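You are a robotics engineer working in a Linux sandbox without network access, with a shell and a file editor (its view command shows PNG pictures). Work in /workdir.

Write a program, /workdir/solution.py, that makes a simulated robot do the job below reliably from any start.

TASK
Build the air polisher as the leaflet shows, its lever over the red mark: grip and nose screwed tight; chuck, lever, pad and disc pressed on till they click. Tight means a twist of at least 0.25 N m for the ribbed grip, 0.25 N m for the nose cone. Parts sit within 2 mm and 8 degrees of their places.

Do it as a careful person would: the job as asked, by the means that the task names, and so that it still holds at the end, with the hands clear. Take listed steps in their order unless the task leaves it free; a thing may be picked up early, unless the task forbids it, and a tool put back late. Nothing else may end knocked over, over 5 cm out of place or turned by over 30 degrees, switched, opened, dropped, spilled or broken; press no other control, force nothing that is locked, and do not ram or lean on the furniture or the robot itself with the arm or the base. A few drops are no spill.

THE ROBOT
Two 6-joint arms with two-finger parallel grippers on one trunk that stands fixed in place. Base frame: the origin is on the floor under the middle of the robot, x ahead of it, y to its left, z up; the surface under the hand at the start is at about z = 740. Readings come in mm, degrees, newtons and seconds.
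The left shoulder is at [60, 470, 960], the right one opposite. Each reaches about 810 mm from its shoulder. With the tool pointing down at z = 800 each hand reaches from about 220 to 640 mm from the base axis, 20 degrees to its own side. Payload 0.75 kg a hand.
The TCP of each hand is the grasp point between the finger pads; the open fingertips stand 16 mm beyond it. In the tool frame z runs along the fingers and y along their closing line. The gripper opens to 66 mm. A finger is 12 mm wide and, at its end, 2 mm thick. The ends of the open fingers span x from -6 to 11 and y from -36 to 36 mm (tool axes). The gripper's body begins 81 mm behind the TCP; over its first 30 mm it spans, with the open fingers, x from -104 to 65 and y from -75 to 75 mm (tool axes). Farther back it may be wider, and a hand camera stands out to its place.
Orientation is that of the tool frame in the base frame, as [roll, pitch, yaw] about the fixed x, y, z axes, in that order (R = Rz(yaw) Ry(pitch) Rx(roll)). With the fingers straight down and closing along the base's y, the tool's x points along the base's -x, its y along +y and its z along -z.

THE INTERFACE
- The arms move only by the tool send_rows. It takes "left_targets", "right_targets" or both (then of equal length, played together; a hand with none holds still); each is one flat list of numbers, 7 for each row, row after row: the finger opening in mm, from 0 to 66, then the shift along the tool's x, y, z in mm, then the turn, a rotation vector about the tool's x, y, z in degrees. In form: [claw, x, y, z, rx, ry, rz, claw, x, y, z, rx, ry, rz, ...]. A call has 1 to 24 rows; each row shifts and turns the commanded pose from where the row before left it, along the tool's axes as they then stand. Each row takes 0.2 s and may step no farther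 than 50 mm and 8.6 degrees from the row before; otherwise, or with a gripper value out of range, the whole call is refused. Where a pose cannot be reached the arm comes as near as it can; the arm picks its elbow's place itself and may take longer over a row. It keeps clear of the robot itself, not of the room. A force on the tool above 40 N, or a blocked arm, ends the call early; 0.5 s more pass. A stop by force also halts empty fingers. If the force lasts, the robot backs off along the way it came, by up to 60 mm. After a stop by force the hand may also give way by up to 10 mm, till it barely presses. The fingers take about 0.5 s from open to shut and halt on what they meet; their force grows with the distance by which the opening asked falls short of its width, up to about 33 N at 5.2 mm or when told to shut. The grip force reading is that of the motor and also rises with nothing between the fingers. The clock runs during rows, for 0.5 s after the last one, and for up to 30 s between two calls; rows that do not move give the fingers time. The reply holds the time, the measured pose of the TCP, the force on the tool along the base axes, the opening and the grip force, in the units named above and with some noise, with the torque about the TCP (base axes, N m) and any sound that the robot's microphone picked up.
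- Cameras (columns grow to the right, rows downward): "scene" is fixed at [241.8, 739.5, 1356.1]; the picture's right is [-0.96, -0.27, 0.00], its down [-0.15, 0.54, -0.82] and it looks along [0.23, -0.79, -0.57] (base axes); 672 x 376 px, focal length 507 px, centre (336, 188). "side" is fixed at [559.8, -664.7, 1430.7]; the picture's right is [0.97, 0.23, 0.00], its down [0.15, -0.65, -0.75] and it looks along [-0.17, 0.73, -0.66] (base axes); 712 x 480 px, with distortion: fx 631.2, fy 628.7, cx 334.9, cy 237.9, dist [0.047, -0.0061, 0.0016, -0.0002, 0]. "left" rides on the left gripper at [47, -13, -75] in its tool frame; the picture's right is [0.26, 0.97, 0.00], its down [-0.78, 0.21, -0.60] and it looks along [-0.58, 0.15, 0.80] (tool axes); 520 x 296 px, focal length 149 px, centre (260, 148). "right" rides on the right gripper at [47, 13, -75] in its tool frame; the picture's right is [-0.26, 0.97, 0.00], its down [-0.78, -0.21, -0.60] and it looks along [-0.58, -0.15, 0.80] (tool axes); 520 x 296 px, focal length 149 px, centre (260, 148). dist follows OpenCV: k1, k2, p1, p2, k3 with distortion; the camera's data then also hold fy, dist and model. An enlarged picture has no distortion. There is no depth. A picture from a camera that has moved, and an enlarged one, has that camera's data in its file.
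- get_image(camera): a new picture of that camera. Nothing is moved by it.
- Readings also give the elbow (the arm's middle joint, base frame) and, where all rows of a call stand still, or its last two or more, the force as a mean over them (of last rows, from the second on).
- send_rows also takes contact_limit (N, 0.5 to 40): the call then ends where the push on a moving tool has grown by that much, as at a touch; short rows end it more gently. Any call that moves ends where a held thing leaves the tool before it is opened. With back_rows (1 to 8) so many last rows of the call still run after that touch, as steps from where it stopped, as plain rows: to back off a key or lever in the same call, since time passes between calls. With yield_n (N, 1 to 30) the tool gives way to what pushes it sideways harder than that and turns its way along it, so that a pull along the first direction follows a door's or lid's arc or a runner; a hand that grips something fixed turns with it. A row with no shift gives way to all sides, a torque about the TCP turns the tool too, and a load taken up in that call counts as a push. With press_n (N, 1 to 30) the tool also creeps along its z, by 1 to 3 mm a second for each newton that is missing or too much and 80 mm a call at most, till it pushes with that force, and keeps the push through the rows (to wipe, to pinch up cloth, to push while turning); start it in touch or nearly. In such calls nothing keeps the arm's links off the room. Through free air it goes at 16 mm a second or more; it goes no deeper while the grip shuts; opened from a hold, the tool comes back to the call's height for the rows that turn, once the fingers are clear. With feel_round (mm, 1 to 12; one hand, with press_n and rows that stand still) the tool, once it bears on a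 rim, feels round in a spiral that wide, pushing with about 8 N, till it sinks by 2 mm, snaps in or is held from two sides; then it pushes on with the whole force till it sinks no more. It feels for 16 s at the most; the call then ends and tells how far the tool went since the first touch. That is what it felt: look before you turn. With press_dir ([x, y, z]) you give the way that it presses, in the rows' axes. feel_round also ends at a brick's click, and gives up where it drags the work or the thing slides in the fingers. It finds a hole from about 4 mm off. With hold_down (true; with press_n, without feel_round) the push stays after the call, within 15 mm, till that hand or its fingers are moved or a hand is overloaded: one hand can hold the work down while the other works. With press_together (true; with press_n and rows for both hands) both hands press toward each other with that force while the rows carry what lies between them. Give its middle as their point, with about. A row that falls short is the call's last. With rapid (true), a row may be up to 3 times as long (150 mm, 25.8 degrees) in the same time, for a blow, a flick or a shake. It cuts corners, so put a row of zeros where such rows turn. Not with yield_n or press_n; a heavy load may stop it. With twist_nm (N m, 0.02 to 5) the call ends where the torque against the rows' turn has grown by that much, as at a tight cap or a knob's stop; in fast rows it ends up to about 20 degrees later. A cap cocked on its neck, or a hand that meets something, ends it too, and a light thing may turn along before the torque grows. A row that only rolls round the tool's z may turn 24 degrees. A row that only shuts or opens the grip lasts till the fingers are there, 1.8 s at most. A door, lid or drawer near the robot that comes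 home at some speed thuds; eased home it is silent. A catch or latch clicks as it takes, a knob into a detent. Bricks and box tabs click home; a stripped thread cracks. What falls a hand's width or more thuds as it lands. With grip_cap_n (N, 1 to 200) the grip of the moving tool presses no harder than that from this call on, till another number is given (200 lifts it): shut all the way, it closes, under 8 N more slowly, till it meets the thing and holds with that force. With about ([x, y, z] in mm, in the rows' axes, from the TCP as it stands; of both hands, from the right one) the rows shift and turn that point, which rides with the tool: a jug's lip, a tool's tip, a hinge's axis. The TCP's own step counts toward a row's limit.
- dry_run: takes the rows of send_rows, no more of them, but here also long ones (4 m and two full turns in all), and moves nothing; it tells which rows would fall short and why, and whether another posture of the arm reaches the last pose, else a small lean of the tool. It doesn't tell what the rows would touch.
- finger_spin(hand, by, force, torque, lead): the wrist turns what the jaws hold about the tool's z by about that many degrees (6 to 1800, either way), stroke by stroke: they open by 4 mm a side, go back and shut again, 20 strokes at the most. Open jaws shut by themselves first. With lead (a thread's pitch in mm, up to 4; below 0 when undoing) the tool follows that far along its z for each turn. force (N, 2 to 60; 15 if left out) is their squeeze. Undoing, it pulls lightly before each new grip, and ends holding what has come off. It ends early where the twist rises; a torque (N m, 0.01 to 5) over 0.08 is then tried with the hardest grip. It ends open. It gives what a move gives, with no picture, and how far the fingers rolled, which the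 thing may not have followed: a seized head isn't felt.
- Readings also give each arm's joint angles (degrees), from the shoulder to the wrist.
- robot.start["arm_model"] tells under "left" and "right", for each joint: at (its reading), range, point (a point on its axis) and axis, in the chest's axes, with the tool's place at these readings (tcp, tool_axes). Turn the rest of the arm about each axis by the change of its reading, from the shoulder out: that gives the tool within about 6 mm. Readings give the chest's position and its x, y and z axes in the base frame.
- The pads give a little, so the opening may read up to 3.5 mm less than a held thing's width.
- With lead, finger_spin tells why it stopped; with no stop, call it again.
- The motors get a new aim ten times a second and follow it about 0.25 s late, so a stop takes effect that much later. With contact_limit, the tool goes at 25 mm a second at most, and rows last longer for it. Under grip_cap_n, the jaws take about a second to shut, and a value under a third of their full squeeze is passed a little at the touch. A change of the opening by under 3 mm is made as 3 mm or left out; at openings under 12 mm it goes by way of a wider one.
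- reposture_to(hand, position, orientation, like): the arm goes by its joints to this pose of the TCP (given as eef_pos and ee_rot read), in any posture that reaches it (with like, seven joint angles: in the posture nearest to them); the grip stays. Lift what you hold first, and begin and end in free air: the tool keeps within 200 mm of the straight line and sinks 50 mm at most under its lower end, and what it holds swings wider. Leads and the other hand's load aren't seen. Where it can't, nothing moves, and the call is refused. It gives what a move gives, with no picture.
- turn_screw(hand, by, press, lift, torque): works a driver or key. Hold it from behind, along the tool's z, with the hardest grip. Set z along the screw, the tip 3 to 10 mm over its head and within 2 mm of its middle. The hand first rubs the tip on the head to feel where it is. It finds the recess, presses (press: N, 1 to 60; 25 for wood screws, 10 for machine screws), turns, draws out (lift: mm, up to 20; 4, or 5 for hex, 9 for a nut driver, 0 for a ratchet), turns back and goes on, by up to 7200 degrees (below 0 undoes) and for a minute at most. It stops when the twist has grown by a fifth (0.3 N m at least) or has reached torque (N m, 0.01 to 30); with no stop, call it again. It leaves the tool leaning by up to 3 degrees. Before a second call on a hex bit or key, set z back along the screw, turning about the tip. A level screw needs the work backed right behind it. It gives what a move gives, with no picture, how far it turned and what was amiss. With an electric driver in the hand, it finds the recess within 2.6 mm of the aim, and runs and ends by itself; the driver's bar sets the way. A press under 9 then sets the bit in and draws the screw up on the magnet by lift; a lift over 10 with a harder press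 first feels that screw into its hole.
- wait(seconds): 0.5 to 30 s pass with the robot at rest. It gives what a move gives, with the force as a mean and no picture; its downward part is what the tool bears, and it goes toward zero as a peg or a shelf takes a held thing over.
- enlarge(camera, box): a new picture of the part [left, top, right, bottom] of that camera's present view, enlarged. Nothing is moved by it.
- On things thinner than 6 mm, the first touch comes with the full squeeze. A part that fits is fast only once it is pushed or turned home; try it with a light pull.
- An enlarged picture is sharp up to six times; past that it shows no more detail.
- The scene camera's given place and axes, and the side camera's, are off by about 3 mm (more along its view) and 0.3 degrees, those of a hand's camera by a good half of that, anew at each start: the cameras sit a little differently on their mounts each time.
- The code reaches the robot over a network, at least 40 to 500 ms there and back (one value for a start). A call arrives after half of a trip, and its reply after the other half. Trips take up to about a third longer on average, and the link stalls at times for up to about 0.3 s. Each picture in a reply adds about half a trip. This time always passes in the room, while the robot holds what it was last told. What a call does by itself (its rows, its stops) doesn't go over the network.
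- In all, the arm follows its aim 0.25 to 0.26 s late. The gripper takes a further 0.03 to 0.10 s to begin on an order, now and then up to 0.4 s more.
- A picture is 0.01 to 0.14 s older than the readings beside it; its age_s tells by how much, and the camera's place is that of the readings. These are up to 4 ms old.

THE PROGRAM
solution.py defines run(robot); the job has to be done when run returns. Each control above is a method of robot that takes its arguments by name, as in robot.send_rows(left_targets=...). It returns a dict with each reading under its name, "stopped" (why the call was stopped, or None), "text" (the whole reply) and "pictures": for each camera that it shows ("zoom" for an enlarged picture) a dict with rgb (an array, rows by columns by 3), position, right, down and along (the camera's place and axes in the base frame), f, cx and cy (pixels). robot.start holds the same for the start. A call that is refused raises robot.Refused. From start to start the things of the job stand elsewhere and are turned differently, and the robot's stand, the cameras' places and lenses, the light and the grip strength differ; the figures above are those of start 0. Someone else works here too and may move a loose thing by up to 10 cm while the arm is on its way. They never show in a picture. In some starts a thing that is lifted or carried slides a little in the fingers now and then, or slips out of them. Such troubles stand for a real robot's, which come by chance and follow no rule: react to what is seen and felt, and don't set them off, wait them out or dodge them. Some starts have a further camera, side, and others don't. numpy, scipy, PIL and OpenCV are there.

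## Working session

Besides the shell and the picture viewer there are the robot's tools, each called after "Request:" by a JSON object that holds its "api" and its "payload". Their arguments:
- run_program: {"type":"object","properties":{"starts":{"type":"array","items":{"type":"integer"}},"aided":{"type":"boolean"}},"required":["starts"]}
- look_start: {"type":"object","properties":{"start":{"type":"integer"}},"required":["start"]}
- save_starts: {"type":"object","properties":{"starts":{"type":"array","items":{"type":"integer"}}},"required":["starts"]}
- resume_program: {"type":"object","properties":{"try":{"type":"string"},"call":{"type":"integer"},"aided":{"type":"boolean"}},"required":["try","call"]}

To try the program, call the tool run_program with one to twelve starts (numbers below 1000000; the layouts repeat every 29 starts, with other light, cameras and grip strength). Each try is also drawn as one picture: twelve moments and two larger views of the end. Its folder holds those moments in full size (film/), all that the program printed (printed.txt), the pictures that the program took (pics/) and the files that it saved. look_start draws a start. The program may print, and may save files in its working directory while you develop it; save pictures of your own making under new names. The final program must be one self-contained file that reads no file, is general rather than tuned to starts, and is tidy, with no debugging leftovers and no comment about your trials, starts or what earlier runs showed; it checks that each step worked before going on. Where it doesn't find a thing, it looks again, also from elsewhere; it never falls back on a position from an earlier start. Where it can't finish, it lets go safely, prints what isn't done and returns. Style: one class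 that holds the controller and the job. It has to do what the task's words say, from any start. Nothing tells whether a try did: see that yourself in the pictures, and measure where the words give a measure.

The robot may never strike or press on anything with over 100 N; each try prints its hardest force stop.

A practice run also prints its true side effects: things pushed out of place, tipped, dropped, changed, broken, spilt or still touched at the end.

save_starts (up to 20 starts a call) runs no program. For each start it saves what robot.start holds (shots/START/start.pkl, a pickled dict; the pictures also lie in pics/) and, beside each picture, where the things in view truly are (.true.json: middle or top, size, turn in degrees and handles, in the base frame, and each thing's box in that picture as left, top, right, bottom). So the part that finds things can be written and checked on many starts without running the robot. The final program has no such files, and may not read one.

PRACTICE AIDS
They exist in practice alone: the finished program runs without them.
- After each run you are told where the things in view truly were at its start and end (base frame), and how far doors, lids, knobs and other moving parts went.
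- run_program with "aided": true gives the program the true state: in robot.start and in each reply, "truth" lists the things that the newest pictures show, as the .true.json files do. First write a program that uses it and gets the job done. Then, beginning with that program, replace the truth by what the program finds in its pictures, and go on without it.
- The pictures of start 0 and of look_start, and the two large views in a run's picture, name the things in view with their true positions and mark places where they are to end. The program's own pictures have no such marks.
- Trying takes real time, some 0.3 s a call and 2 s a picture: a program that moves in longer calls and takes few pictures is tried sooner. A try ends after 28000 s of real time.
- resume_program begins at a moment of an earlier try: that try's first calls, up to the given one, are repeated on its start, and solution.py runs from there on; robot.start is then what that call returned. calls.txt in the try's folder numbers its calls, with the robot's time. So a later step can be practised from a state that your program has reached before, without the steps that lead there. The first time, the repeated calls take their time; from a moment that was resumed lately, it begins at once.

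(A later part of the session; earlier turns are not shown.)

```bash
cd /workdir && cat src/c_parts.py
```

```text
# ---------------------------------------------------------------- the kit

TABLE = 740.0
BOARD_TOP = 16.0


def upper(level):
    return lambda start, end: max(start[2], end[2]) > level


def rotor_slots():
    lines = []
    for quarter in range(4):
        place = pose(yaw=quarter * np.pi / 2)
        slot = carry(place, [(14.6, -1.8, 0), (5.8, -1.8, 0), (5.8, 1.8, 0), (14.6, 1.8, 0)])[:, :2]
        lines.append(mark(list(slot), 40, closed=False))
        lines.append(piece([segment(*carry(place, [(14.9, y, 1), (14.9, y, 38.5)]), place[:3, 0]) for y in (-1.8, 1.8)]))
    return lines


def lever_bar(low, high, shift_low, shift_high, half, thick):
    return block([(shift + x, y, z) for shift, z in ((shift_low, low), (shift_high, high))
                  for x in (-thick, thick) for y in (-half, half)], lambda start, end: start[2] != end[2] or start[2] > 50)


def finger_edges(side):
    lines = [((7.2, 0, 16), (-0.7, -0.05, 15.65)), ((-2.5, 0.15, 13.4), (-22.9, 5.9, -43.6)),
             ((0.7, 2.2, -4.5), (-15.5, 6.65, -49.9)), ((8.3, 2.95, 14.5), (15.7, 19.1, -22.7))]
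    return shape(piece([segment(*(np.array(line) * (1, side, 1)), UP) for line in lines]))


def finger_body(side):
    """A little more than the finger hides: its blade, and its knuckle with the carriage."""
    blade = [(x, y, 16.8) for x in (-2.5, 9) for y in (-0.6, 2.9)] + [(20.4, 4.8, -39), (20, 27.2, -39)]
    blade += [(x, y, -58) for x in (-30, 20) for y in (6.5, 28)]
    knuckle = [(x, y, z) for x, z in ((19, -39), (24.5, -47), (24.5, -58), (24, -81), (-25, -81), (-25, -58)) for y in (6, 28.5)]
    return shape(*[block(np.array(corners) * (1, side, 1)) for corners in (blade, knuckle)])


FINGER = finger_body(1)
HAND = shape(prism(rectangle(-33, 33, -75, 75), -100, -74), prism(rectangle(-34, 32, -33, 33), -225, -100),
             prism(rectangle(-104, -30, -27, 27), -138, -96), prism(rectangle(30, 63, -27, 27), -98, -68))
LATTICE = np.mgrid[-100:65:12, -72:75:12, -220:-68:12].reshape(3, -1).T
HAND_POINTS = np.concatenate([HAND.points[::15], LATTICE[gaps_to(HAND, LATTICE) < 0]])
BOLTS = [(x, y) for x in (-33, 33) for y in (-39, 39)]
SHAPES = {
    "board": shape(prism(rectangle(-105, 105, -100, 100), -BOARD_TOP, 0)),
    "stand": shape(lathe([(6, 0), (11, 0), (11, 12), (6, 12)])),
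    "fixture": shape(
        prism(rectangle(-44, 44, -50, 50), 0, 7.7, seen=upper(1)),
        lathe([(0, 8), (27, 8), (27, 27.1), (26, 28), (0, 28)], plain=(3,)),
        mark(hexagon(24.6, start=np.pi / 6), 28), mark([(-29, 0), (-42, -9), (-42, 9)], 8),
        *[prism(hexagon(8.0, bolt, np.pi / 6), 9, 13, seen=upper(10)) for bolt in BOLTS]),
    "tail": shape(
        lathe([(0, 0), (27.9, 0), (27.9, 14.8), (23.9, 15), (23.9, 30.2), (23.1, 31.2), (11.2, 31), (11.2, 27.2), (0, 27.2)], plain=(3, 4)),
        prism(hexagon(24.0, start=np.pi / 6), -22, 0),
        prism(rectangle(-42.8, -26, -8.9, 8.9), 0, 14.9), mark(rectangle(-38.5, -33.5, -5, 5), 15), hole(2.5, 31.1, (20, 0))),
    "ring": shape(lathe([(24.5, 0), (28.2, 0), (28.2, 8), (24.5, 7.8)])),
    "pin": shape(lathe([(0, 0), (1.5, 0), (2.5, 1), (2.5, 69), (1.5, 70), (0, 70)], plain=(1, 2, 3))),
    "bearing": shape(lathe([(4.2, 0), (11, 0), (11, 11.2), (10.2, 12), (4.8, 12), (4.2, 11.3)], plain=(3, 4)),
                     hole(9.2, 12, (0, 0)), hole(6.3, 12, (0, 0))),
    "plate": shape(lathe([(11.5, 0), (23.9, 0), (23.9, 7.7), (11.5, 7.6)]), hole(2.7, 8, (20, 0))),
    "rotor": shape(lathe([(0, -11), (3, -11), (4, -10), (4, 0), (14.9, 0), (14.9, 39.6), (4, 40), (4, 89.5), (2.8, 91), (0, 91)],
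                         plain=(1, 2, 3, 7)), *rotor_slots()),
    "cylinder": shape(lathe([(17, 0), (23.9, 0), (23.9, 40), (17, 40)], plain=(0, 3)),
                      hole(18.5, 40, (-1.5, 0)), hole(2.7, 40, (20, 0))),
    "vane": shape(prism(rectangle(-4.6, 4.6, -1.5, 1.5), 0, 39)),
    "spacer": shape(lathe([(4.3, 0), (8, 0), (8, 15.7), (4.3, 15.7)])),
    "grip": shape(lathe([(25.2, 0), (28.2, 0), (28.1, 76), (25.4, 76.1)])),
    "nose": shape(lathe([(12, 0), (24.2, 0), (24.2, 11.2), (28.3, 11.2), (28.3, 21.5), (14, 30.1), (8.7, 30.1), (8.7, 5), (12, 5)],
                        plain=(2, 7, 8), unseen=(4,))),
    "lever": shape(lever_bar(-12, 0, 0, 0, 4.5, 2), lever_bar(0, 18, 0, 0, 6, 2), lever_bar(18, 68.7, 0, -8.8, 6, 2)),
    "chuck": shape(lathe([(4.2, 0), (9, 0), (9, 16), (9.9, 16), (9.9, 27), (3.2, 27)], plain=(2,))),
    "pad": shape(lathe([(0, -12), (2.3, -12), (3, -11.3), (3, 0), (8, 0), (8, 10), (23, 15), (23, 20), (5.8, 20), (5.8, 15), (0, 15)],
                       plain=(2, 9), unseen=(5,))),
    "disc": shape(lathe([(0, -5), (4.9, -5), (5.6, -4.3), (5.6, 0), (24.5, 0), (25.4, 0.8), (25.4, 6.4), (23.9, 8), (0, 8)],
                        plain=(2, 3, 4, 7))),
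}

# Where the parts stand on their boards: shape, x, y, z of the shape's origin, and turn in degrees.
BOARDS = {
    "left": {
        "pin": ("pin", 77, -70, -12, 0), "rotor": ("rotor", 73, -12, 0, 0), "cylinder": ("cylinder", 75, 62, 0, 0),
        "lower bearing": ("bearing", -77, -12, 0, 0), "upper bearing": ("bearing", -23, -12, 0, 0),
        "spacer": ("spacer", 23, -12, 0, 0),
        "lower plate": ("plate", -75, 62, 0, 0), "upper plate": ("plate", -1, 62, 0, 0),
        **{f"vane {k + 1}": ("vane", -77 + 36 * k, -70.5, -11, -90) for k in range(4)},
    },
    "right": {
        "tail": ("tail", -62.7, 65, 11, 0), "ring": ("ring", -75, -75, 0, 0), "grip": ("grip", 77, -71, 0, 0),
        "nose": ("nose", 13, 25, 0, 0), "chuck": ("chuck", -67, -6, 0, 0), "disc": ("disc", 0, -69, 12, 0),
        "pad": ("pad", 77, 13, 0, 0), "lever": ("lever", 79, 77, 1, 0), "stand": ("stand", 0, -69, 0, 0),
    },
}
```

```bash
cd /workdir && cat src/d_sight.py
```

```text
# ---------------------------------------------------------------- fitting shapes to pictures

BINS = 8


def frame(name, local, parent=None, form=None):
    """A rigid thing: its pose in its parent, and its shape if it has one."""
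    return SimpleNamespace(name=name, local=local, parent=parent, form=form, slot=None)


def world(thing):
    return thing.local if thing.parent is None else world(thing.parent) @ thing.local


def lineage(thing):
    return [] if thing is None else [thing] + lineage(thing.parent)


def middle(thing):
    return carry(world(thing), middle_of(thing.form))


def top_of(thing):
    return carry(world(thing), thing.form.points)[:, 2].max()


def among(thing, things):
    return any(thing is each for each in things)


def count_of(samples):
    return sum(len(sample.points) for sample in samples)


def view_of(picture, camera):
    """A picture made ready for fitting: colour gradients, and edge strength by direction."""
    image = cv2.GaussianBlur(np.asarray(picture["rgb"], np.float32), (0, 0), 0.9)
    gx, gy = (cv2.Sobel(image, cv2.CV_32F, *order, scale=0.125) for order in ((1, 0), (0, 1)))
    xx, yy, xy = ((a * b).mean(axis=2) for a, b in ((gx, gx), (gy, gy), (gx, gy)))
    floor = 0.7 + 1.5 * np.sqrt(np.median(xx + yy)) + 0.012 * cv2.blur(image.mean(axis=2), (7, 7))
    tensor = np.dstack([xx - yy, 2 * xy]) / (floor ** 2)[..., None]
    return SimpleNamespace(camera=camera, f=float(picture["f"]), rgb=picture["rgb"], gx=gx, gy=gy, floor=floor,
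                           centre=np.array([picture["cx"], picture["cy"]]) - 0.5, size=np.array(image.shape[1::-1]),
                           tensor=tensor, maps={})


def edge_maps(view, blur):
    """For each direction, how near each pixel is to an edge of that direction."""
    if blur not in view.maps:
        layers = []
        for angle in np.arange(BINS) * 2 * np.pi / BINS:
            along = view.tensor @ np.float32([np.cos(angle), np.sin(angle)])
            power = np.maximum(2.5 * along - 1.5 * np.linalg.norm(view.tensor, axis=2), 0)
            layer = cv2.GaussianBlur(1 - 1 / np.sqrt(1 + 0.5 * power), (0, 0), blur)
            layers.append(layer - cv2.GaussianBlur(layer, (0, 0), 2 * blur + 3))
        view.maps[blur] = np.pad(np.array(layers) * np.hypot(1, blur / 1.5), ((0, 0), (1, 1), (1, 1)))
    return view.maps[blur]


def project(view, points):
    local = carry(inverse(world(view.camera)), points)
    return local[..., :2] / np.maximum(local[..., 2:], 1e-3) * view.f + view.centre, local[..., 2]


def ray_of(view, pixels):
    camera = world(view.camera)
    flat = (np.asarray(pixels, float) - view.centre) / view.f
    return camera[:3, 3], flat @ camera[:3, :2].T + camera[:3, 2]


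def colour_at(view, point):
    """The mean colour around a point, as shares of red, green and blue."""
    patch = cv2.getRectSubPix(np.float32(view.rgb), (3, 3), tuple(project(view, point)[0])).mean(axis=(0, 1))
    return patch / (patch.sum() + 1)


def visible_edges(view, things, covers, pitch=4.0, margin=0):
    """Samples, about pitch pixels apart, of those edges of the things that the view should show."""
    eye = world(view.camera)[:3, 3]
    samples = []
    for thing in things:
        place = world(thing)
        points, tangents, outward, labels = outline_of(thing.form, carry(inverse(place), eye))
        pixels, depth = project(view, carry(place, points))
        length = np.linalg.norm(project(view, carry(place, points + tangents * SPACING))[0] - pixels, axis=1)
        keep = (depth > 20) & (pixels > 2 - margin).all(axis=1) & (pixels < view.size - 3 + margin).all(axis=1)
        keep &= np.diff(np.floor(np.cumsum(np.minimum(length, pitch)) / pitch), prepend=0) > 0
        keep = np.flatnonzero(keep)
        lifted = carry(place, points + 0.25 * outward)
        for cover in [thing] + [each for each in covers if each is not thing]:
            if len(keep):
                back = inverse(world(cover))
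                keep = keep[~hides(cover.form, carry(back, lifted[keep]), carry(back, eye))]
        if len(keep):
            samples.append(SimpleNamespace(view=view, thing=thing, points=points[keep], tangents=tangents[keep],
                                           labels=labels[keep]))
    return samples


def linearise(sample, free):
    """Pixels, edge normals, depths, and how the pixels move with each free frame's twist."""
    view, place = sample.view, world(sample.thing)
    camera = world(view.camera)
    points = carry(place, sample.points)
    pixels, depth = project(view, points)
    flat = (pixels - view.centre) / view.f
    gain = (camera[:3, :2].T[None] - flat[:, :, None] * camera[:3, 2]) * (view.f / depth)[:, None, None]
    along = unit(np.einsum("nij,nj->ni", gain, sample.tangents @ place[:3, :3].T))
    jacobian = np.zeros((len(points), 2, 6 * len(free)))
    carried, seeing = lineage(sample.thing), lineage(view.camera)
    for index, thing in enumerate(free):
        sign = among(thing, carried) - among(thing, seeing)
        if sign:
            axes = world(thing)
            local = gain @ axes[:3, :3]
            jacobian[:, :, 6 * index:6 * index + 3] = sign * local
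            jacobian[:, :, 6 * index + 3:6 * index + 6] = sign * np.cross(carry(inverse(axes), points)[:, None], local)
    return pixels, along[:, ::-1] * (1, -1), depth, jacobian


def nearest_edges(view, pixels, normals, reach):
    """Along each normal: the offset of the likeliest edge in the picture and its strength (0 to 1)."""
    offsets = np.arange(-np.ceil(reach * 2 + 1.5), np.ceil(reach * 2 + 1.5) + 0.1, 0.5)
    tangents = normals[:, ::-1] * (1, -1)
    gx = gy = 0
    for slide in (-1.2, 1.2):
        spots = (pixels + slide * tangents)[:, None] + offsets[:, None] * normals[:, None]
        u, v = np.float32(spots[..., 0]), np.float32(spots[..., 1])
        gx = gx + 0.5 * cv2.remap(view.gx, u, v, cv2.INTER_CUBIC)
        gy = gy + 0.5 * cv2.remap(view.gy, u, v, cv2.INTER_CUBIC)
    across = ((gx * normals[:, :1, None] + gy * normals[:, 1:, None]) ** 2).mean(axis=2)
    along = ((gx * tangents[:, :1, None] + gy * tangents[:, 1:, None]) ** 2).mean(axis=2)
    floor = cv2.remap(view.floor, u, v, cv2.INTER_LINEAR, borderMode=cv2.BORDER_REPLICATE)
    strength = 1 - 1 / np.sqrt(1 + 0.5 * np.maximum(across - 4 * along, 0) / floor ** 2)
    size = np.sqrt(across)
    before, middle, after = size[:, :-2], size[:, 1:-1], size[:, 2:]
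    peak = (middle > before) & (middle >= after)
    exact = offsets[1:-1] + 0.25 * (before - after) / np.minimum(before - 2 * middle + after, -1e-9)
    strength = np.where(peak, strength[:, 1:-1], 0)
    best = np.argmax(strength * size[:, 1:-1] ** 0.25 * np.exp(-0.5 * (exact / reach) ** 2), axis=1)
    rows = np.arange(len(best))
    return np.where(strength[rows, best] > 0, exact[rows, best], 0), strength[rows, best]


def nudge(free, twists):
    for thing, twist in zip(free, np.reshape(twists, (-1, 6))):
        thing.local = thing.local @ step_of(twist)


def edge_noise(view, depth):
    """Pixels by which one sample may be off; neighbours err together, which the factor allows for."""
    return 2.5 * np.hypot(0.35, 0.1 * view.f / depth)


def refine(samples, free, priors, cov, reaches):
    """Gauss-Newton on the free frames, from their priors and the edges; gives the joint covariance."""
    stiffness = np.linalg.inv(cov)
    for reach in reaches:
        offset = np.concatenate([twist_between(prior, thing.local) for prior, thing in zip(priors, free)])
        rows = [(np.zeros((0, len(offset))), np.zeros(0), np.zeros(0), np.zeros(0))]
        for sample in samples:
            pixels, normals, depth, jacobian = linearise(sample, free)
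            width = np.maximum(reach, 0.2 * sample.view.f / np.median(depth))
            gap, strength = nearest_edges(sample.view, pixels, normals, width)
            rows.append((np.einsum("ni,nij->nj", normals, jacobian), gap,
                         strength / edge_noise(sample.view, depth) ** 2, np.full(len(gap), width)))
        slope, gap, trust, width = (np.concatenate(column) for column in zip(*rows))
        change = np.zeros(len(offset))
        for _ in range(3):
            weight = trust / (1 + ((gap - slope @ change) / (0.9 * width)) ** 2) ** 2
            normal = stiffness + slope.T @ (slope * weight[:, None])
            change = np.linalg.solve(normal, slope.T @ (weight * gap) - stiffness @ offset)
        nudge(free, change)
    return np.linalg.inv(normal)


def agreement(samples):
    """Per sample: how well an edge in the picture bears it out (0 to 1)."""
    scores = [np.zeros(0)]
    for sample in samples:
        pixels, normals, depth, _ = linearise(sample, [])
        width = max(1.0, 0.3 * sample.view.f / np.median(depth))
        gap, strength = nearest_edges(sample.view, pixels, normals, width)
        scores.append(strength * np.exp(-0.5 * (gap / width) ** 2))
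    return np.concatenate(scores)


def search(samples, free, cov, tries=3):
    """Moves the free frames to where the samples of one view fit best, within their uncertainty."""
    view = samples[0].view
    pixels, normals, _, jacobian = (np.concatenate(column) for column in zip(*(linearise(s, free) for s in samples)))
    every = slice(None, None, len(pixels) // 350 + 1)
    pixels, normals, jacobian = pixels[every], normals[every], jacobian[every]
    bins = np.rint(np.arctan2(normals[:, 1], normals[:, 0]) / np.pi * BINS).astype(int) % BINS
    root = np.linalg.cholesky(cov)
    moves = (jacobian @ root).reshape(2 * len(pixels), -1)
    _, sizes, modes = np.linalg.svd(moves / np.sqrt(len(pixels)), full_matrices=False)
    modes, sizes = modes[sizes > 0.4], sizes[sizes > 0.4]
    if not len(sizes):
        return
    moves = np.float32(moves @ modes.T)
    chance = np.random.default_rng(0)

    def merit(guesses, blur):
        spots = (np.float32(guesses) @ moves.T).reshape(len(guesses), -1, 2) + np.float32(pixels + 1.5)
        u, v = (np.clip(spots[..., k], 0, view.size[k] + 1).astype(np.int32) for k in (0, 1))
        return edge_maps(view, blur)[bins, v, u].mean(axis=1) - 0.002 * (guesses ** 2).sum(axis=1)

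    blur = float(np.clip(np.rint(max(sizes[0] / 8, sizes[min(2, len(sizes) - 1)] / 3)), 2, 5))
    guesses = chance.standard_normal((5000, len(sizes))) * np.where(sizes > 0.5 * sizes[0], 1.6, 1.0)
    guesses[0] = 0
    guesses = guesses[np.argsort(-merit(guesses, blur))]
    priors, results = [thing.local for thing in free], []
    for _ in range(tries):
        best = guesses[0]
        guesses = guesses[np.linalg.norm((guesses - best) * sizes, axis=1) > 2.5 * blur]
        for level in (blur, blur, 2.0, 2.0, 1.0, 1.0):
            crowd = best + chance.standard_normal((300, len(sizes))) * np.minimum(0.8 * level / sizes, 0.8)
            crowd[0] = best
            best = crowd[np.argsort(-merit(crowd, level))[:8]].mean(axis=0)
        nudge(free, root @ modes.T @ best)
        refine(samples, free, priors, cov, (3, 2, 1.5, 1))
        offset = np.concatenate([twist_between(prior, thing.local) for prior, thing in zip(priors, free)])
        doubt = 0.002 * (np.linalg.solve(root, offset) ** 2).sum()
        results.append((agreement(samples).mean() - doubt, [thing.local for thing in free]))
        for thing, prior in zip(free, priors):
            thing.local = prior
        if not len(guesses):
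            break
    for thing, local in zip(free, max(results, key=lambda result: result[0])[1]):
        thing.local = local


def blank_out(view, things, covers, height):
    """Wipes from a view the edges of known things, and all that the covers hide of a level plane."""
    pixels = np.stack(np.meshgrid(*(np.arange(0, size, 2) for size in view.size)), axis=-1)
    eye, rays = ray_of(view, pixels.reshape(-1, 2))
    floor = eye + rays * (height - eye[2]) / np.minimum(rays[:, 2:], -0.05)
    backs = [inverse(world(cover)) for cover in covers]
    mask = np.any([hides(cover.form, carry(back, floor), carry(back, eye)) for cover, back in zip(covers, backs)], axis=0)
    mask = cv2.resize(np.uint8(mask).reshape(pixels.shape[:2]), tuple(view.size.tolist()), interpolation=cv2.INTER_NEAREST)
    for sample in visible_edges(view, things, covers, pitch=1.0):
        mask[tuple(np.rint(linearise(sample, [])[0]).astype(int).T[::-1])] = 1
    mask = cv2.dilate(mask, np.ones((5, 5), np.uint8)) > 0
    view.tensor[mask], view.gx[mask], view.gy[mask], view.maps = 0, 0, 0, {}


def scan(view, root, things, centre, radius, yaws, keep=4, rest=np.eye(4)):
    """Likely poses of a frame with its things, in a resting pose within a radius of the centre, the best first."""
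    back = inverse(world(view.camera))
    scale = view.f / max(carry(back, centre)[2], 80)
    blur = float(np.clip(np.rint(radius * scale / 60), 1, 3))
    stride = 1.3 * blur / scale
    ticks = np.arange(-radius, radius + stride, stride)
    shifts = np.stack(np.meshgrid(ticks, ticks, [0.0]), axis=-1).reshape(-1, 3)
    shifts = shifts[np.linalg.norm(shifts, axis=1) <= radius]
    layers, moved = edge_maps(view, blur), np.float32(shifts @ back[:3, :3].T)
    kept, parent, merits = root.local, np.eye(4) if root.parent is None else world(root.parent), []
    for yaw in yaws:
        root.local = inverse(parent) @ pose(centre, yaw=yaw) @ rest
        samples = visible_edges(view, things, things, margin=1000)
        points = np.concatenate([carry(back @ world(sample.thing), sample.points) for sample in samples])
        normals = np.concatenate([linearise(sample, [])[1] for sample in samples])
        every = slice(None, None, len(points) // 200 + 1)
        bins = np.rint(np.arctan2(normals[every, 1], normals[every, 0]) / np.pi * BINS).astype(int) % BINS
        x, y, z = (moved[:, None, k] + np.float32(points[every, k]) for k in range(3))
        gain = np.float32(view.f) / np.maximum(z, 1)
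        u, v = (np.clip(each * gain + np.float32(view.centre[k] + 1.5), 0, view.size[k] + 1).astype(np.int32)
                for k, each in enumerate((x, y)))
        merits.append(layers[bins, v, u].mean(axis=1))
    root.local, merits, found = kept, np.array(merits), []
    for _ in range(keep):
        row, column = np.unravel_index(np.argmax(merits), merits.shape)
        found.append(pose(centre + shifts[column], yaw=yaws[row]) @ rest)
        merits[np.ix_(abs(wrap(yaws - yaws[row])) < 15 * DEG, np.linalg.norm(shifts - shifts[column], axis=1) < 4 * stride)] = -1
    return found
```

```bash
cd /workdir && cat src/e_chain.py src/f_plan.py && sed -n 1,400p src/g_robot.py
```

```text
# ---------------------------------------------------------------- arm kinematics

JOINTS = [0, 1, 3, 4, 5, 6]


def chain_of(start, hand):
    """The arm's joint axes in the base frame, at the angles that its model gives."""
    model, chest = start["arm_model"][hand], pose(start["chest position"], square(np.transpose(start["chest axes"])))
    return SimpleNamespace(
        angles=np.array(model["at"])[JOINTS] * DEG, limits=np.array(model["range"])[JOINTS] * DEG,
        points=carry(chest, np.array(model["point"])[JOINTS]), axes=unit(np.array(model["axis"])[JOINTS] @ chest[:3, :3].T),
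        tool=chest @ pose(model["tcp"], square(np.transpose(model["tool_axes"]))))


def forward(chain, angles):
    """The tool's pose, and the twist along its own axes for a turn of each joint."""
    place, axes, points = np.eye(4), [], []
    for axis, point, change in zip(chain.axes, chain.points, angles - chain.angles):
        axes.append(place[:3, :3] @ axis)
        points.append(carry(place, point))
        rotation = turn(axis * change)
        place = place @ pose(point - rotation @ point, rotation)
    place = place @ chain.tool
    shifts = np.cross(axes, place[:3, 3] - np.array(points))
    return place, np.vstack([(shifts @ place[:3, :3]).T, (np.array(axes) @ place[:3, :3]).T])


def backward(chain, target, angles):
    """Joint angles for a pose, from nearby ones, and by how many mm they miss it."""
    scale = np.array([1, 1, 1, 200, 200, 200])
    for _ in range(40):
        place, jacobian = forward(chain, angles)
        gap, slope = twist_between(place, target) * scale, jacobian * scale[:, None]
        if np.linalg.norm(gap) < 0.005:
            break
        change = np.linalg.solve(slope.T @ slope + 4 * np.eye(6), slope.T @ gap)
        angles = angles + change * min(1, 0.4 / np.abs(change).max())
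    return angles, np.linalg.norm(gap)


# ---------------------------------------------------------------- the steps of the leaflet

TIP = np.array([3.5, 0, 12.5])
PAD = np.array([2.5, 0, 7.0])
HEEL = np.array([7.2, 0, 16.0])
CORNERS = np.array([(x, y, 16.0) for x in (-0.7, 7.2) for y in (-0.5, 0.5)])
AXIS, PIN_HOLE = (0, 0, 0), (20, 0, 0)
PIN_TOP, SHAFT_TOP = ("pin", (0, 0, 70)), ("rotor", (0, 0, 91))


def step(name, width, spot, held_at, base, seat, mates, **options):
    """One part's way into the polisher.

    The jaws take it by width, with their spot at its point held_at. It ends at seat on the part base.
    On the way each mate, (its point, another part, that part's point), has to meet. The options:
    keyed     its turn matters
    flat      the jaws have to close along its y
    higher    other points to hold it at, where the hand lacks room
    spare     height and width (along its x) of a hold from which it can be passed to the other hand
    squeeze   the cap on the grip of a soft part
    aside     from where it comes down beside the assembly
    let_go    how high over its seat it is released
    within    how well it has to be centred
    screwed   it has to be turned till tight
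    pressed   it has to click: where the fingertips push on it, and how far apart
    """
    usual = dict(keyed=False, flat=False, higher=[], spare=(held_at[2], width), squeeze=None, aside=None, let_go=0.7,
                 within=1.6, screwed=False, pressed=None)
    return SimpleNamespace(name=name, width=width, spot=spot, held_at=np.array(held_at, float), base=base,
                           seat=seat if np.ndim(seat) == 2 else pose(seat), mates=mates, **{**usual, **options})


def vane_step(index):
    slot = pose(yaw=index * np.pi / 2)
    return step(f"vane {index + 1}", 3, TIP, (-3.4, 0, 36), "rotor", slot @ pose((-10.2, 0, 0)),
                [(AXIS, "rotor", carry(slot, (-11.5, 0, 40)))],
                keyed=True, flat=True, spare=(10, 9.2), aside=(-10, 0, 0), let_go=13, within=2.5)


STEPS = {each.name: each for each in [
    step("tail", 47.8, TIP, (0, 0, 23), "fixture", (0, 0, 32), [((0, 0, -22), "fixture", (0, 0, 28))], keyed=True),
    step("lower bearing", 22, TIP, (0, 0, 10), "tail", (0, 0, 27), [(AXIS, "tail", (0, 0, 31))], spare=(4, 22)),
    step("ring", 56.4, TIP, (0, 0, 6.6), "tail", (0, 0, 15), [(AXIS, "tail", (0, 0, 31))]),
    step("pin", 5, PAD, (0, 0, 48), "tail", (20, 0, 17), [(AXIS, "tail", (20, 0, 31))], higher=[(0, 0, 60)], spare=(18, 5)),
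    step("lower plate", 47.8, TIP, (0, 0, 6.6), "tail", (0, 0, 31),
         [(PIN_HOLE, *PIN_TOP), (AXIS, "lower bearing", (0, 0, 12))], keyed=True),
    step("rotor", 8, PAD, (0, 0, 66), "tail", (0, 0, 39), [((0, 0, -11), "lower bearing", (0, 0, 12))], spare=(22, 29.8)),
    step("cylinder", 47.8, PAD, (0, 0, 30), "tail", (0, 0, 39), [(PIN_HOLE, *PIN_TOP), ((-0.7, 0, 0), "rotor", (0, 0, 40))],
         keyed=True, spare=(13, 47.8), within=2.0),
    *map(vane_step, range(4)),
    step("upper plate", 47.8, TIP, (0, 0, 6.6), "tail", (0, 0, 79), [(PIN_HOLE, *PIN_TOP)], keyed=True),
    step("upper bearing", 22, TIP, (0, 0, 10), "tail", (0, 0, 79), [(AXIS, *SHAFT_TOP), (AXIS, "upper plate", (0, 0, 8))],
         spare=(4, 22), let_go=4),
    step("spacer", 16, TIP, (0, 0, 11), "tail", (0, 0, 91), [(AXIS, *SHAFT_TOP)], spare=(4, 16), let_go=2),
    step("grip", 56.4, PAD, (0, 0, 65), "tail", (0, 0, 23), [(AXIS, "upper plate", (0, 0, 8))],
         spare=(30, 56.4), let_go=4.5, screwed=True),
    step("nose", 56.4, TIP, (0, 0, 19), "tail", (0, 0, 88), [((0, 0, 5), "spacer", (0, 0, 16)), (AXIS, "grip", (0, 0, 76))],
         spare=(16, 56.4), let_go=4.5, screwed=True),
    step("lever", 12, PAD, (-3, 0, 35), "fixture", (-36, 0, 47), [((0, 0, -12), "tail", (-36, 0, 15))],
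         keyed=True, flat=True, higher=[(-5.2, 0, 48), (-7.5, 0, 61)], spare=(8, 4), aside=(-10, 0, 0), let_go=1.2, within=2.5,
         pressed=((-8.8, 0, 68.7), 4)),
    step("chuck", 19.8, PAD, (0, 0, 22), "tail", (0, 0, 119), [(AXIS, *SHAFT_TOP)],
         spare=(6, 18), let_go=1.2, within=2.0, pressed=((0, 0, 27), 11)),
    step("pad", 46, TIP, (0, 0, 17), "chuck", (0, 0, 27), [((0, 0, -12), "chuck", (0, 0, 27))],
         squeeze=5, let_go=1.2, pressed=((0, 0, 20), 16)),
    step("disc", 50.8, TIP, (0, 0, 6), "pad", (0, 0, 20), [((0, 0, -5), "pad", (0, 0, 20))],
         spare=(4, 50.8), let_go=1.2, pressed=((0, 0, 8), 16)),
]}


# ---------------------------------------------------------------- controller and job

OPEN = 66.0
SIDES = {"left": 1, "right": -1}
PLAY = spread(0.5, 0.25)
BAND_TOP = np.array([0.13, 0.5, 0.5, 0.15, -0.15, 0.1]) * DEG
HALF_BAND = np.array([0.13, 0.83, 0.33, 0.12, 0.12, 0.15]) * DEG
LOAD_SHARE = np.array([0, 0.0125, 0, 0, 0, 0])
JITTER = np.array([0.05, 0.14, 0.22, 0.1, 0.2, 0.1]) * DEG
CREEP = np.array([0.06, 0.3, 0.25, 0.15, 0.2, 0.15]) * DEG
STIFFNESS = np.array([3.0, 4.5, 6.0, 3.0, 3.5, 3.0]) * 1000 / DEG
TWIST = 0.42
PITCH = 1.5
DRAG_DRIFT = np.array([0.01, 0.15, 0.08, 0.05, 0.05, 0.02, 0.01, 0.08, 0.03, 0.01, 0.01, 0.01, 0, 0, 0]) * DEG


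class Trouble(Exception):
    """A step did not work."""


class Polisher:
    """Keeps track of arms and parts, steers the arms, and builds the polisher."""

    def __init__(self, robot):
        self.robot, self.reply, self.chance = robot, robot.start, np.random.default_rng(0)
        self.cov, self.tracked, self.things, self.clicked = np.zeros((0, 0)), [], {}, False
        self.arms = {hand: self.make_arm(hand) for hand in SIDES}

    # ------------------------------------------------------------ what is known, and how well

    def make_arm(self, hand):
        start = self.robot.start
        chain, read = chain_of(start, hand), read_pose(start, hand)
        mount = inverse(read) @ picture_pose(start["pictures"][hand])
        base = frame("base", np.eye(4))
        tool = frame("tool", read, base)
        arm = SimpleNamespace(
            hand=hand, side=SIDES[hand], chain=chain, base=base, tool=tool, camera=frame("camera", mount, tool), mount=mount,
            lens={key: start["pictures"][hand][key] for key in ("f", "cx", "cy")}, size=start["pictures"][hand]["rgb"].shape[1::-1],
            fingers=[frame("finger", np.eye(4), tool, finger_body(side)) for side in (-1, 1)],
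            palm=frame("palm", np.eye(4), tool, SHAPES["palm"]), shoulder=chain.points[1],
            angles=chain.angles, offsets=np.zeros(6), play=np.eye(4), slot=None, width=OPEN, claw=OPEN, aim=read, held=None,
            drag=np.zeros(15), drag_cov=np.diag((3 * DRAG_DRIFT) ** 2))
        self.doubt(arm, np.eye(6) * (2 * DEG) ** 2)
        self.doubt(base, spread(2.0, 0.1, pose(arm.shoulder)))
        self.doubt(tool, PLAY)
        self.doubt(arm.camera, spread(1.8, 0.2))
        self.tracked += [base, arm.camera]
        self.note(arm, read, start[hand + "_grip_width"])
        return arm

    def doubt(self, thing, cov):
        """Replaces what is known about how far a thing may be off."""
        if thing.slot is None:
            thing.slot = slice(len(self.cov), len(self.cov) + 6)
            self.cov = np.pad(self.cov, (0, 6))
        self.cov[thing.slot] = self.cov[:, thing.slot] = 0
        self.cov[thing.slot, thing.slot] = cov

    def loosen(self, thing, cov):
        self.cov[thing.slot, thing.slot] += cov

    def add(self, name, kind, local, parent, cov):
        thing = self.things[name] = frame(name, local, parent, SHAPES[kind])
        thing.kind = kind
        self.tracked.append(thing)
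        self.doubt(thing, cov)
        return thing

    def hand_over(self, thing, parent, cov, place=None):
        """Makes a thing part of another from now on."""
        place = world(thing) if place is None else place
        thing.parent, thing.local = parent, place if parent is None else inverse(world(parent)) @ place
        self.doubt(thing, cov)

    def note(self, arm, read, width=None):
        """Takes in a reading. The play between reading and truth is forgotten as the joints move."""
        angles = backward(arm.chain, read, arm.angles)[0]
        keep, slot = np.exp(-np.abs(angles - arm.angles).sum() / (40 * DEG)), arm.tool.slot
        self.cov[slot] *= keep
        self.cov[:, slot] *= keep
        self.cov[slot, slot] += (1 - keep ** 2) * PLAY
        arm.angles, arm.play = angles, step_of(keep * twist_between(np.eye(4), arm.play))
        arm.tool.local = forward(arm.chain, angles + arm.offsets)[0] @ arm.play
        if width is not None:
            arm.width = width
            for finger, side in zip(arm.fingers, (-1, 1)):
                finger.local = pose((0, side * width / 2, 0))

    def linkage(self, free):
        """How the free frames' twists follow from all unknowns."""
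        link = np.zeros((len(free), 6, len(self.cov)))
        for rows, thing in zip(link, free):
            rows[:, thing.slot] = np.eye(6)
            for arm in self.arms.values():
                if thing is arm.tool:
                    rows[:, arm.slot] = forward(arm.chain, arm.angles + arm.offsets)[1]
        return link.reshape(-1, len(self.cov))

    def absorb(self, free, priors, link, posterior):
        """Passes the outcome of a fit on to all unknowns."""
        prior = link @ self.cov @ link.T
        gain = np.linalg.solve(prior, link @ self.cov).T
        change = gain @ np.concatenate([twist_between(first, thing.local) for first, thing in zip(priors, free)])
        self.cov -= gain @ (prior - posterior) @ gain.T
        self.cov = (self.cov + self.cov.T) / 2
        for thing in self.tracked:
            if not among(thing, free):
                nudge([thing], change[thing.slot])
        for arm in self.arms.values():
            arm.offsets = arm.offsets + change[arm.slot]
            rigid = forward(arm.chain, arm.angles + arm.offsets)[0]
            if not among(arm.tool, free):
                arm.tool.local = rigid @ arm.play @ step_of(change[arm.tool.slot])
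            arm.play = inverse(rigid) @ arm.tool.local

    # ------------------------------------------------------------ looking

    def call(self, control, **arguments):
        try:
            reply = getattr(self.robot, control)(**arguments)
        except self.robot.Refused as refusal:
            raise Trouble(f"{control} was refused: {refusal}") from refusal
        self.clicked |= any(line.startswith("heard") and ("snap" in line or "click" in line) for line in reply["text"].split("\n"))
        return reply

    def look(self, arm, point, span):
        """A view from a hand's camera, enlarged till it is about span mm high around a point."""
        local = carry(inverse(world(arm.camera)), point)
        depth, size = max(local[2], 20), np.array(arm.size, float)
        half = size / 2 / np.clip(size[1] * depth ** 2 / (arm.lens["f"] * span * np.hypot(depth, local[1])), 1.05, 6)
        middle = np.clip(local[:2] / depth * arm.lens["f"] + (arm.lens["cx"], arm.lens["cy"]), half, size - half)
        box = np.clip(np.concatenate([middle - half, middle + half]), 0, np.tile(size, 2))
        picture = self.call("enlarge", camera=arm.hand, box=box.round(2).tolist())["pictures"]["zoom"]
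        self.note(arm, picture_pose(picture) @ inverse(arm.mount))
        return view_of(picture, arm.camera)

    def covers(self, view):
        hands = [each for arm in self.arms.values() for each in arm.fingers + [arm.palm] * (view.camera is not arm.camera)]
        return hands + list(self.things.values())

    def fit(self, view, things, need=0.25, covers=None, seek=True):
        """Fits things to a view. Gives how well they agree with it; under need nothing is changed."""
        covers = self.covers(view) if covers is None else covers
        samples = visible_edges(view, things, covers)
        if count_of(samples) < 12:
            return 0.0
        free = []
        for each in lineage(view.camera) + [each for sample in samples for each in lineage(sample.thing)]:
            if each.slot is not None and not among(each, free):
                free.append(each)
        link, priors = self.linkage(free), [thing.local for thing in free]
        prior = link @ self.cov @ link.T
        if seek:
            search(samples, free, prior)
        else:
            refine(samples, free, priors, prior, (4, 3, 2, 1.5))
        samples = visible_edges(view, [sample.thing for sample in samples], covers)
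        posterior = refine(samples, free, priors, prior, (1.5, 1, 1))
        score = agreement(samples).mean() if count_of(samples) >= 12 else 0.0
        self.fitted(view, samples, score, need)
        if score >= need:
            self.absorb(free, priors, link, posterior)
        else:
            for thing, first in zip(free, priors):
                thing.local = first
        return score

    def fitted(self, view, samples, score, need):
        pass

    def standing_on(self, base):
        return [thing for thing in self.things.values() if among(base, lineage(thing))]

    def pick_guess(self, views, root, guesses, cov):
        """Sets a thing, with all that stands on it, to the guessed pose that the views bear out best."""
        scores = []
        for guess in guesses:
            self.hand_over(root, root.parent, cov, guess)
            scores.append(sum(self.fit(view, self.standing_on(root), need=2, seek=False) for view in views))
        self.hand_over(root, root.parent, cov, guesses[np.argmax(scores)])

    def locate(self, view, root, centre, radius, yaws, cov, need=0.25):
        """Looks for a thing, with all that stands on it, anywhere within a radius."""
        things, kept = self.standing_on(root), root.local
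        self.pick_guess([view], root, scan(view, root, things, np.array(centre, float), radius, yaws), cov)
        if self.fit(view, things, need, seek=False) >= need:
            return True
        root.local = kept
        return False

    def calibrate(self, arm):
        """Finds how the camera sits on its mount, from the fingers in its picture."""
        edges = [frame("finger", np.eye(4), finger, finger_edges(side)) for finger, side in zip(arm.fingers, (-1, 1))]
        self.fit(self.look(arm, carry(world(arm.tool), (-12, 0, -5)), 90), edges, covers=[])

    def survey(self):
        """Finds the two boards and the fixture between them."""
        level, around = spread((40, 40, 0.3), (0.03, 0.03, 20)), np.arange(0, 360, 5) * DEG
        for arm in self.arms.values():
            self.glide(arm, pose((300, arm.side * 210, 980), leaning(-arm.side * 10 * DEG, 25 * DEG)))
            self.calibrate(arm)
            centre = np.array([450, arm.side * 190, TABLE + BOARD_TOP])
            board = self.add(arm.hand + " board", "board", pose(centre), None, level)
            for name, (kind, x, y, z, yaw) in BOARDS[arm.hand].items():
                self.add(name, kind, pose((x, y, z), yaw=yaw * DEG), board, spread((0.6, 0.6, 0.15), (0.2, 0.2, 1)))
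            if not self.locate(self.look(arm, centre - (30, 0, 0), 400), board, centre, 150, around, level):
                raise Trouble(f"the {board.name} is not to be seen")
        centre = np.mean([self.things[hand + " board"].local[:3, 3] for hand in SIDES], axis=0) + (30, 0, -BOARD_TOP)
        fixture = self.add("fixture", "fixture", pose(centre), None, level)
        for arm in self.arms.values():
            self.watch(arm, centre + UP * 90, 150)
        for arm in self.arms.values():
            view = self.look(arm, centre, 260)
            if self.locate(view, fixture, centre, 120, around, level):
                break
        else:
            raise Trouble("the fixture is not to be seen")
        ends = [colour_at(view, carry(world(fixture), (x, 0, 8))) @ (1, -1, 0) for x in (-37, 37)]
        if ends[1] > ends[0]:
            self.hand_over(fixture, None, level, world(fixture) @ pose(yaw=np.pi))
            self.fit(view, [fixture], seek=False)
        for arm in self.arms.values():
            self.fit(self.look(arm, fixture.local[:3, 3], 200), [*self.things.values()])

    # ------------------------------------------------------------ moving

    def take_reply(self, reply):
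        self.reply = reply
        for arm in self.arms.values():
            self.note(arm, read_pose(reply, arm.hand), reply[arm.hand + "_grip_width"])
        return reply

    def send(self, arm, aims, **options):
        """Plays commanded poses, one a row; the rows are rounded as the robot rounds them."""
        rows = []
        for aim in aims:
            twist = twist_between(arm.aim, aim)
            pieces = int(max(np.linalg.norm(twist[:3]) / 48, np.linalg.norm(twist[3:]) / (8.4 * DEG))) + 1
            for left in range(pieces, 0, -1):
                twist = twist_between(arm.aim, between(arm.aim, aim, 1 / left))
                shift, angle = twist[:3].round(1), (twist[3:] / DEG).round(2)
                arm.aim = arm.aim @ pose(shift, turn(angle * DEG))
                rows.append([float(arm.claw), *shift.tolist(), *angle.tolist()])
        for first in range(0, len(rows), 24):
            self.take_reply(self.call("send_rows", **{arm.hand + "_targets": sum(rows[first:first + 24], [])}, **options))
            if self.reply["stopped"]:
                for each in self.arms.values():
                    each.aim, each.drag_cov = read_pose(self.reply, each.hand), each.drag_cov + np.diag((2 * DRAG_DRIFT) ** 2)
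                raise Trouble(self.reply["stopped"])
        return self.reply

    def angles_for(self, arm, target, near=None):
        """The joint readings at which the tool truly has a pose."""
        near = arm.angles if near is None else near
        angles, miss = backward(arm.chain, inverse(arm.base.local) @ target @ inverse(arm.play), near + arm.offsets)
        return angles - arm.offsets, miss

    def lag_model(self, arm, angles, ways):
        """By how much each joint trails its command, as a usual value and as rows that weigh arm.drag.

        Friction holds a joint within a band; one that moves is at the band's edge (way 1 or -1).
        arm.drag holds how middle and half width of the bands differ from the usual, and the small
        turn by which the motors' aim falls short of the command.
        """
        half = HALF_BAND + LOAD_SHARE * angles
        short = np.linalg.inv(forward(arm.chain, angles)[1])[:, 3:]
        return BAND_TOP + (ways - 1) * half, np.hstack([np.eye(6), np.eye(6) * ways, short])

    def lags(self, arm, angles, ways):
        usual, rows = self.lag_model(arm, angles, ways)
        return usual + rows @ arm.drag

    def aim_at(self, arm, angles, ways):
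        return forward(arm.chain, angles + self.lags(arm, angles, ways))[0]

    def forget_turn(self, arm):
        arm.drag[12:] = arm.drag_cov[12:] = arm.drag_cov[:, 12:] = 0
        arm.drag_cov[12:, 12:] = np.eye(3) * (0.22 * DEG) ** 2

    def learn_lags(self, arm, before, ways):
        """Kalman update of the friction bands after a move through free air."""
        lag, moved = backward(arm.chain, arm.aim, arm.angles)[0] - arm.angles, arm.angles - before
        low, high = self.lags(arm, arm.angles, -1), self.lags(arm, arm.angles, 1)
        ways = np.where(lag > high, 1, np.where(lag < low, -1, np.where(moved * ways > CREEP, ways, 0)))
        usual, rows = self.lag_model(arm, arm.angles, ways)
        noise = np.diag((JITTER + (ways == 0) * HALF_BAND * (3, 10, 3, 0.6, 0.6, 0.6)) ** 2)
        arm.drag_cov += np.diag(DRAG_DRIFT ** 2) * (0.02 + min(1, np.abs(moved).max()))
        gain = arm.drag_cov @ rows.T @ np.linalg.inv(rows @ arm.drag_cov @ rows.T + noise)
        arm.drag += gain @ (lag - usual - rows @ arm.drag)
        arm.drag_cov -= gain @ rows @ arm.drag_cov
        arm.drag[6:12] = np.maximum(arm.drag[6:12], -0.7 * HALF_BAND)

    def follow(self, arm, path, slack=12.0, free=True, **options):
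        """Moves through joint angles, one set a row; each command leads by its joint's friction, built up by slack mm a row."""
        before, ways, aims = arm.angles, np.zeros(6), []
        self.forget_turn(arm)
        for angles, ahead in zip([before, *path], path):
            ways = np.where(np.abs(ahead - angles) * len(path) > 0.05 * DEG, np.sign(ahead - angles), ways)
            aims = aims or ramp(arm.aim, self.aim_at(arm, before, ways), slack)
            aims.append(self.aim_at(arm, ahead, ways))
        self.send(arm, aims, **options)
        if free:
            self.learn_lags(arm, before, ways)

    def trace(self, arm, poses, **options):
        path = [arm.angles]
        for place in poses:
            angles, miss = self.angles_for(arm, place, path[-1])
            if miss > 3:
                raise Trouble(f"a place is out of the {arm.hand} arm's reach")
            path.append(angles)
        self.follow(arm, path[1:], **options)

    def glide(self, arm, target, pace=25.0, **options):
        """Moves the tool straight to a true pose, easing in and out; pace is in mm a row."""
        start = world(arm.tool)
        twist = twist_between(start, target)
        count = int(1.5 * max(np.linalg.norm(twist[:3]) / pace, np.linalg.norm(twist[3:]) / (6 * DEG))) + 2
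        shares = np.arange(1, count + 1) / count
        self.trace(arm, [between(start, target, share * share * (3 - 2 * share)) for share in shares], **options)

    def slope(self, arm, point):
        """How a point of the tool moves for a turn of each joint."""
        jacobian = forward(arm.chain, arm.angles + arm.offsets)[1]
        return world(arm.tool)[:3, :3] @ (jacobian[:3] + np.cross(jacobian[3:].T, point).T)

    def slant(self, arm, point):
        """The line along which the shoulder, whose friction is least sure, lifts a point by 1 mm."""
        line = self.slope(arm, point)[:, 1]
        return line / line[2]

    def steer(self, arm, point, goal, pace=2.0, free=True, **options):
        """Takes a point of the tool a short way to a goal by shifts alone, since every turn shakes the wrist.

        Each row is the shift that does best on a sample of the friction bands that are thought possible.
        """
        before, slope = arm.angles, self.slope(arm, point)
        weights = np.eye(3) + np.outer(UP, UP * 0.35 - self.slant(arm, point))
        lead = np.linalg.inv(forward(arm.chain, before)[1])[:, :3] @ arm.aim[:3, :3].T
        lag = backward(arm.chain, arm.aim, before)[0] - before
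        drags = self.chance.multivariate_normal(arm.drag, arm.drag_cov, 32, check_valid="ignore")
        low, high = (usual + drags @ rows.T for usual, rows in (self.lag_model(arm, before, way) for way in (-1, 1)))
        low, high = np.minimum(low, lag), np.maximum(high, lag)
        gap, moved, shift, aims = goal - carry(world(arm.tool), point), np.zeros((32, 6)), np.zeros(3), []
        count = int(np.linalg.norm(gap) / pace) + 1
        for row in range(count):
            last, rough = shift, self.chance.normal(0, 0.25, (32, 3)) @ lead.T
            for width in (2 + pace, 1.5, 0.5, 0.2):
                shifts = shift + self.chance.normal(0, width, (200, 3)) * (np.arange(200) > 0)[:, None]
                commands = (lag + shifts @ lead.T)[:, None] + rough
                outcomes = np.clip(moved, commands - high, commands - low)
                misses = (outcomes @ slope.T - gap * (row + 1) / count) @ weights
                misses[..., 2] *= 1 + 0.7 * (misses[..., 2] < 0)
                best = np.argmin((misses ** 2).sum(axis=2).mean(axis=1) + 0.002 * ((shifts - last) ** 2).sum(axis=1))
                shift = shifts[best]
            moved = outcomes[best]
            aims.append(shifted(arm.aim, shift))
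        self.send(arm, aims, **options)
        if free:
            self.learn_lags(arm, before, np.sign(arm.angles - before))

    def settle(self, arm, point, goal, tolerance, depth=1.0, tries=8, free=True):
        """Steers till a point of the tool is near its goal, sideways and in depth."""
        for attempt in range(tries + 1):
            gap = goal - carry(world(arm.tool), point)
            side = np.linalg.norm(gap - gap[2] * self.slant(arm, point))
            good = side < tolerance * (1 + attempt / 8) and abs(gap[2]) < depth * (1 + attempt / 16)
            if good or attempt == tries:
                return good
            self.steer(arm, point, goal + 5 * self.slant(arm, point) * (gap[2] > depth and attempt < tries - 2), free=free)

    def lower(self, arm, point, goal, near=0.7):
        """Steers a point of the tool down to a goal in short stages. Gives up where something bears it."""
        owed = 0.0
        while owed < 6:
            height = carry(world(arm.tool), point)[2] - goal[2]
            if height < near:
                return True
            wanted = min(height + 0.5, 9 - owed)
            self.steer(arm, point, goal + UP * (height - wanted), free=False)
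            made = height - carry(world(arm.tool), point)[2] + goal[2]
            owed = max(0.0, owed * (0.4 if made > 1.5 else 1) + wanted - made)
        return False

    def grip(self, arm, claw, squeeze=None):
        arm.claw = claw
        self.send(arm, [arm.aim], grip_cap_n=squeeze or 200)

    def rest(self, arm):
        """Sets the command so that no joint pushes or creeps."""
        self.forget_turn(arm)
        self.send(arm, ramp(arm.aim, self.aim_at(arm, arm.angles, 0), 5.0))

    def travel(self, arm, target):
        """Moves to a pose over everything that stands on the table."""
        start = world(arm.tool)
        below = 25.0 if arm.held is None else max(25.0, start[2, 3] - carry(world(arm.held), arm.held.form.points)[:, 2].min())
        height = TABLE + 40
        for thing in self.things.values():
```

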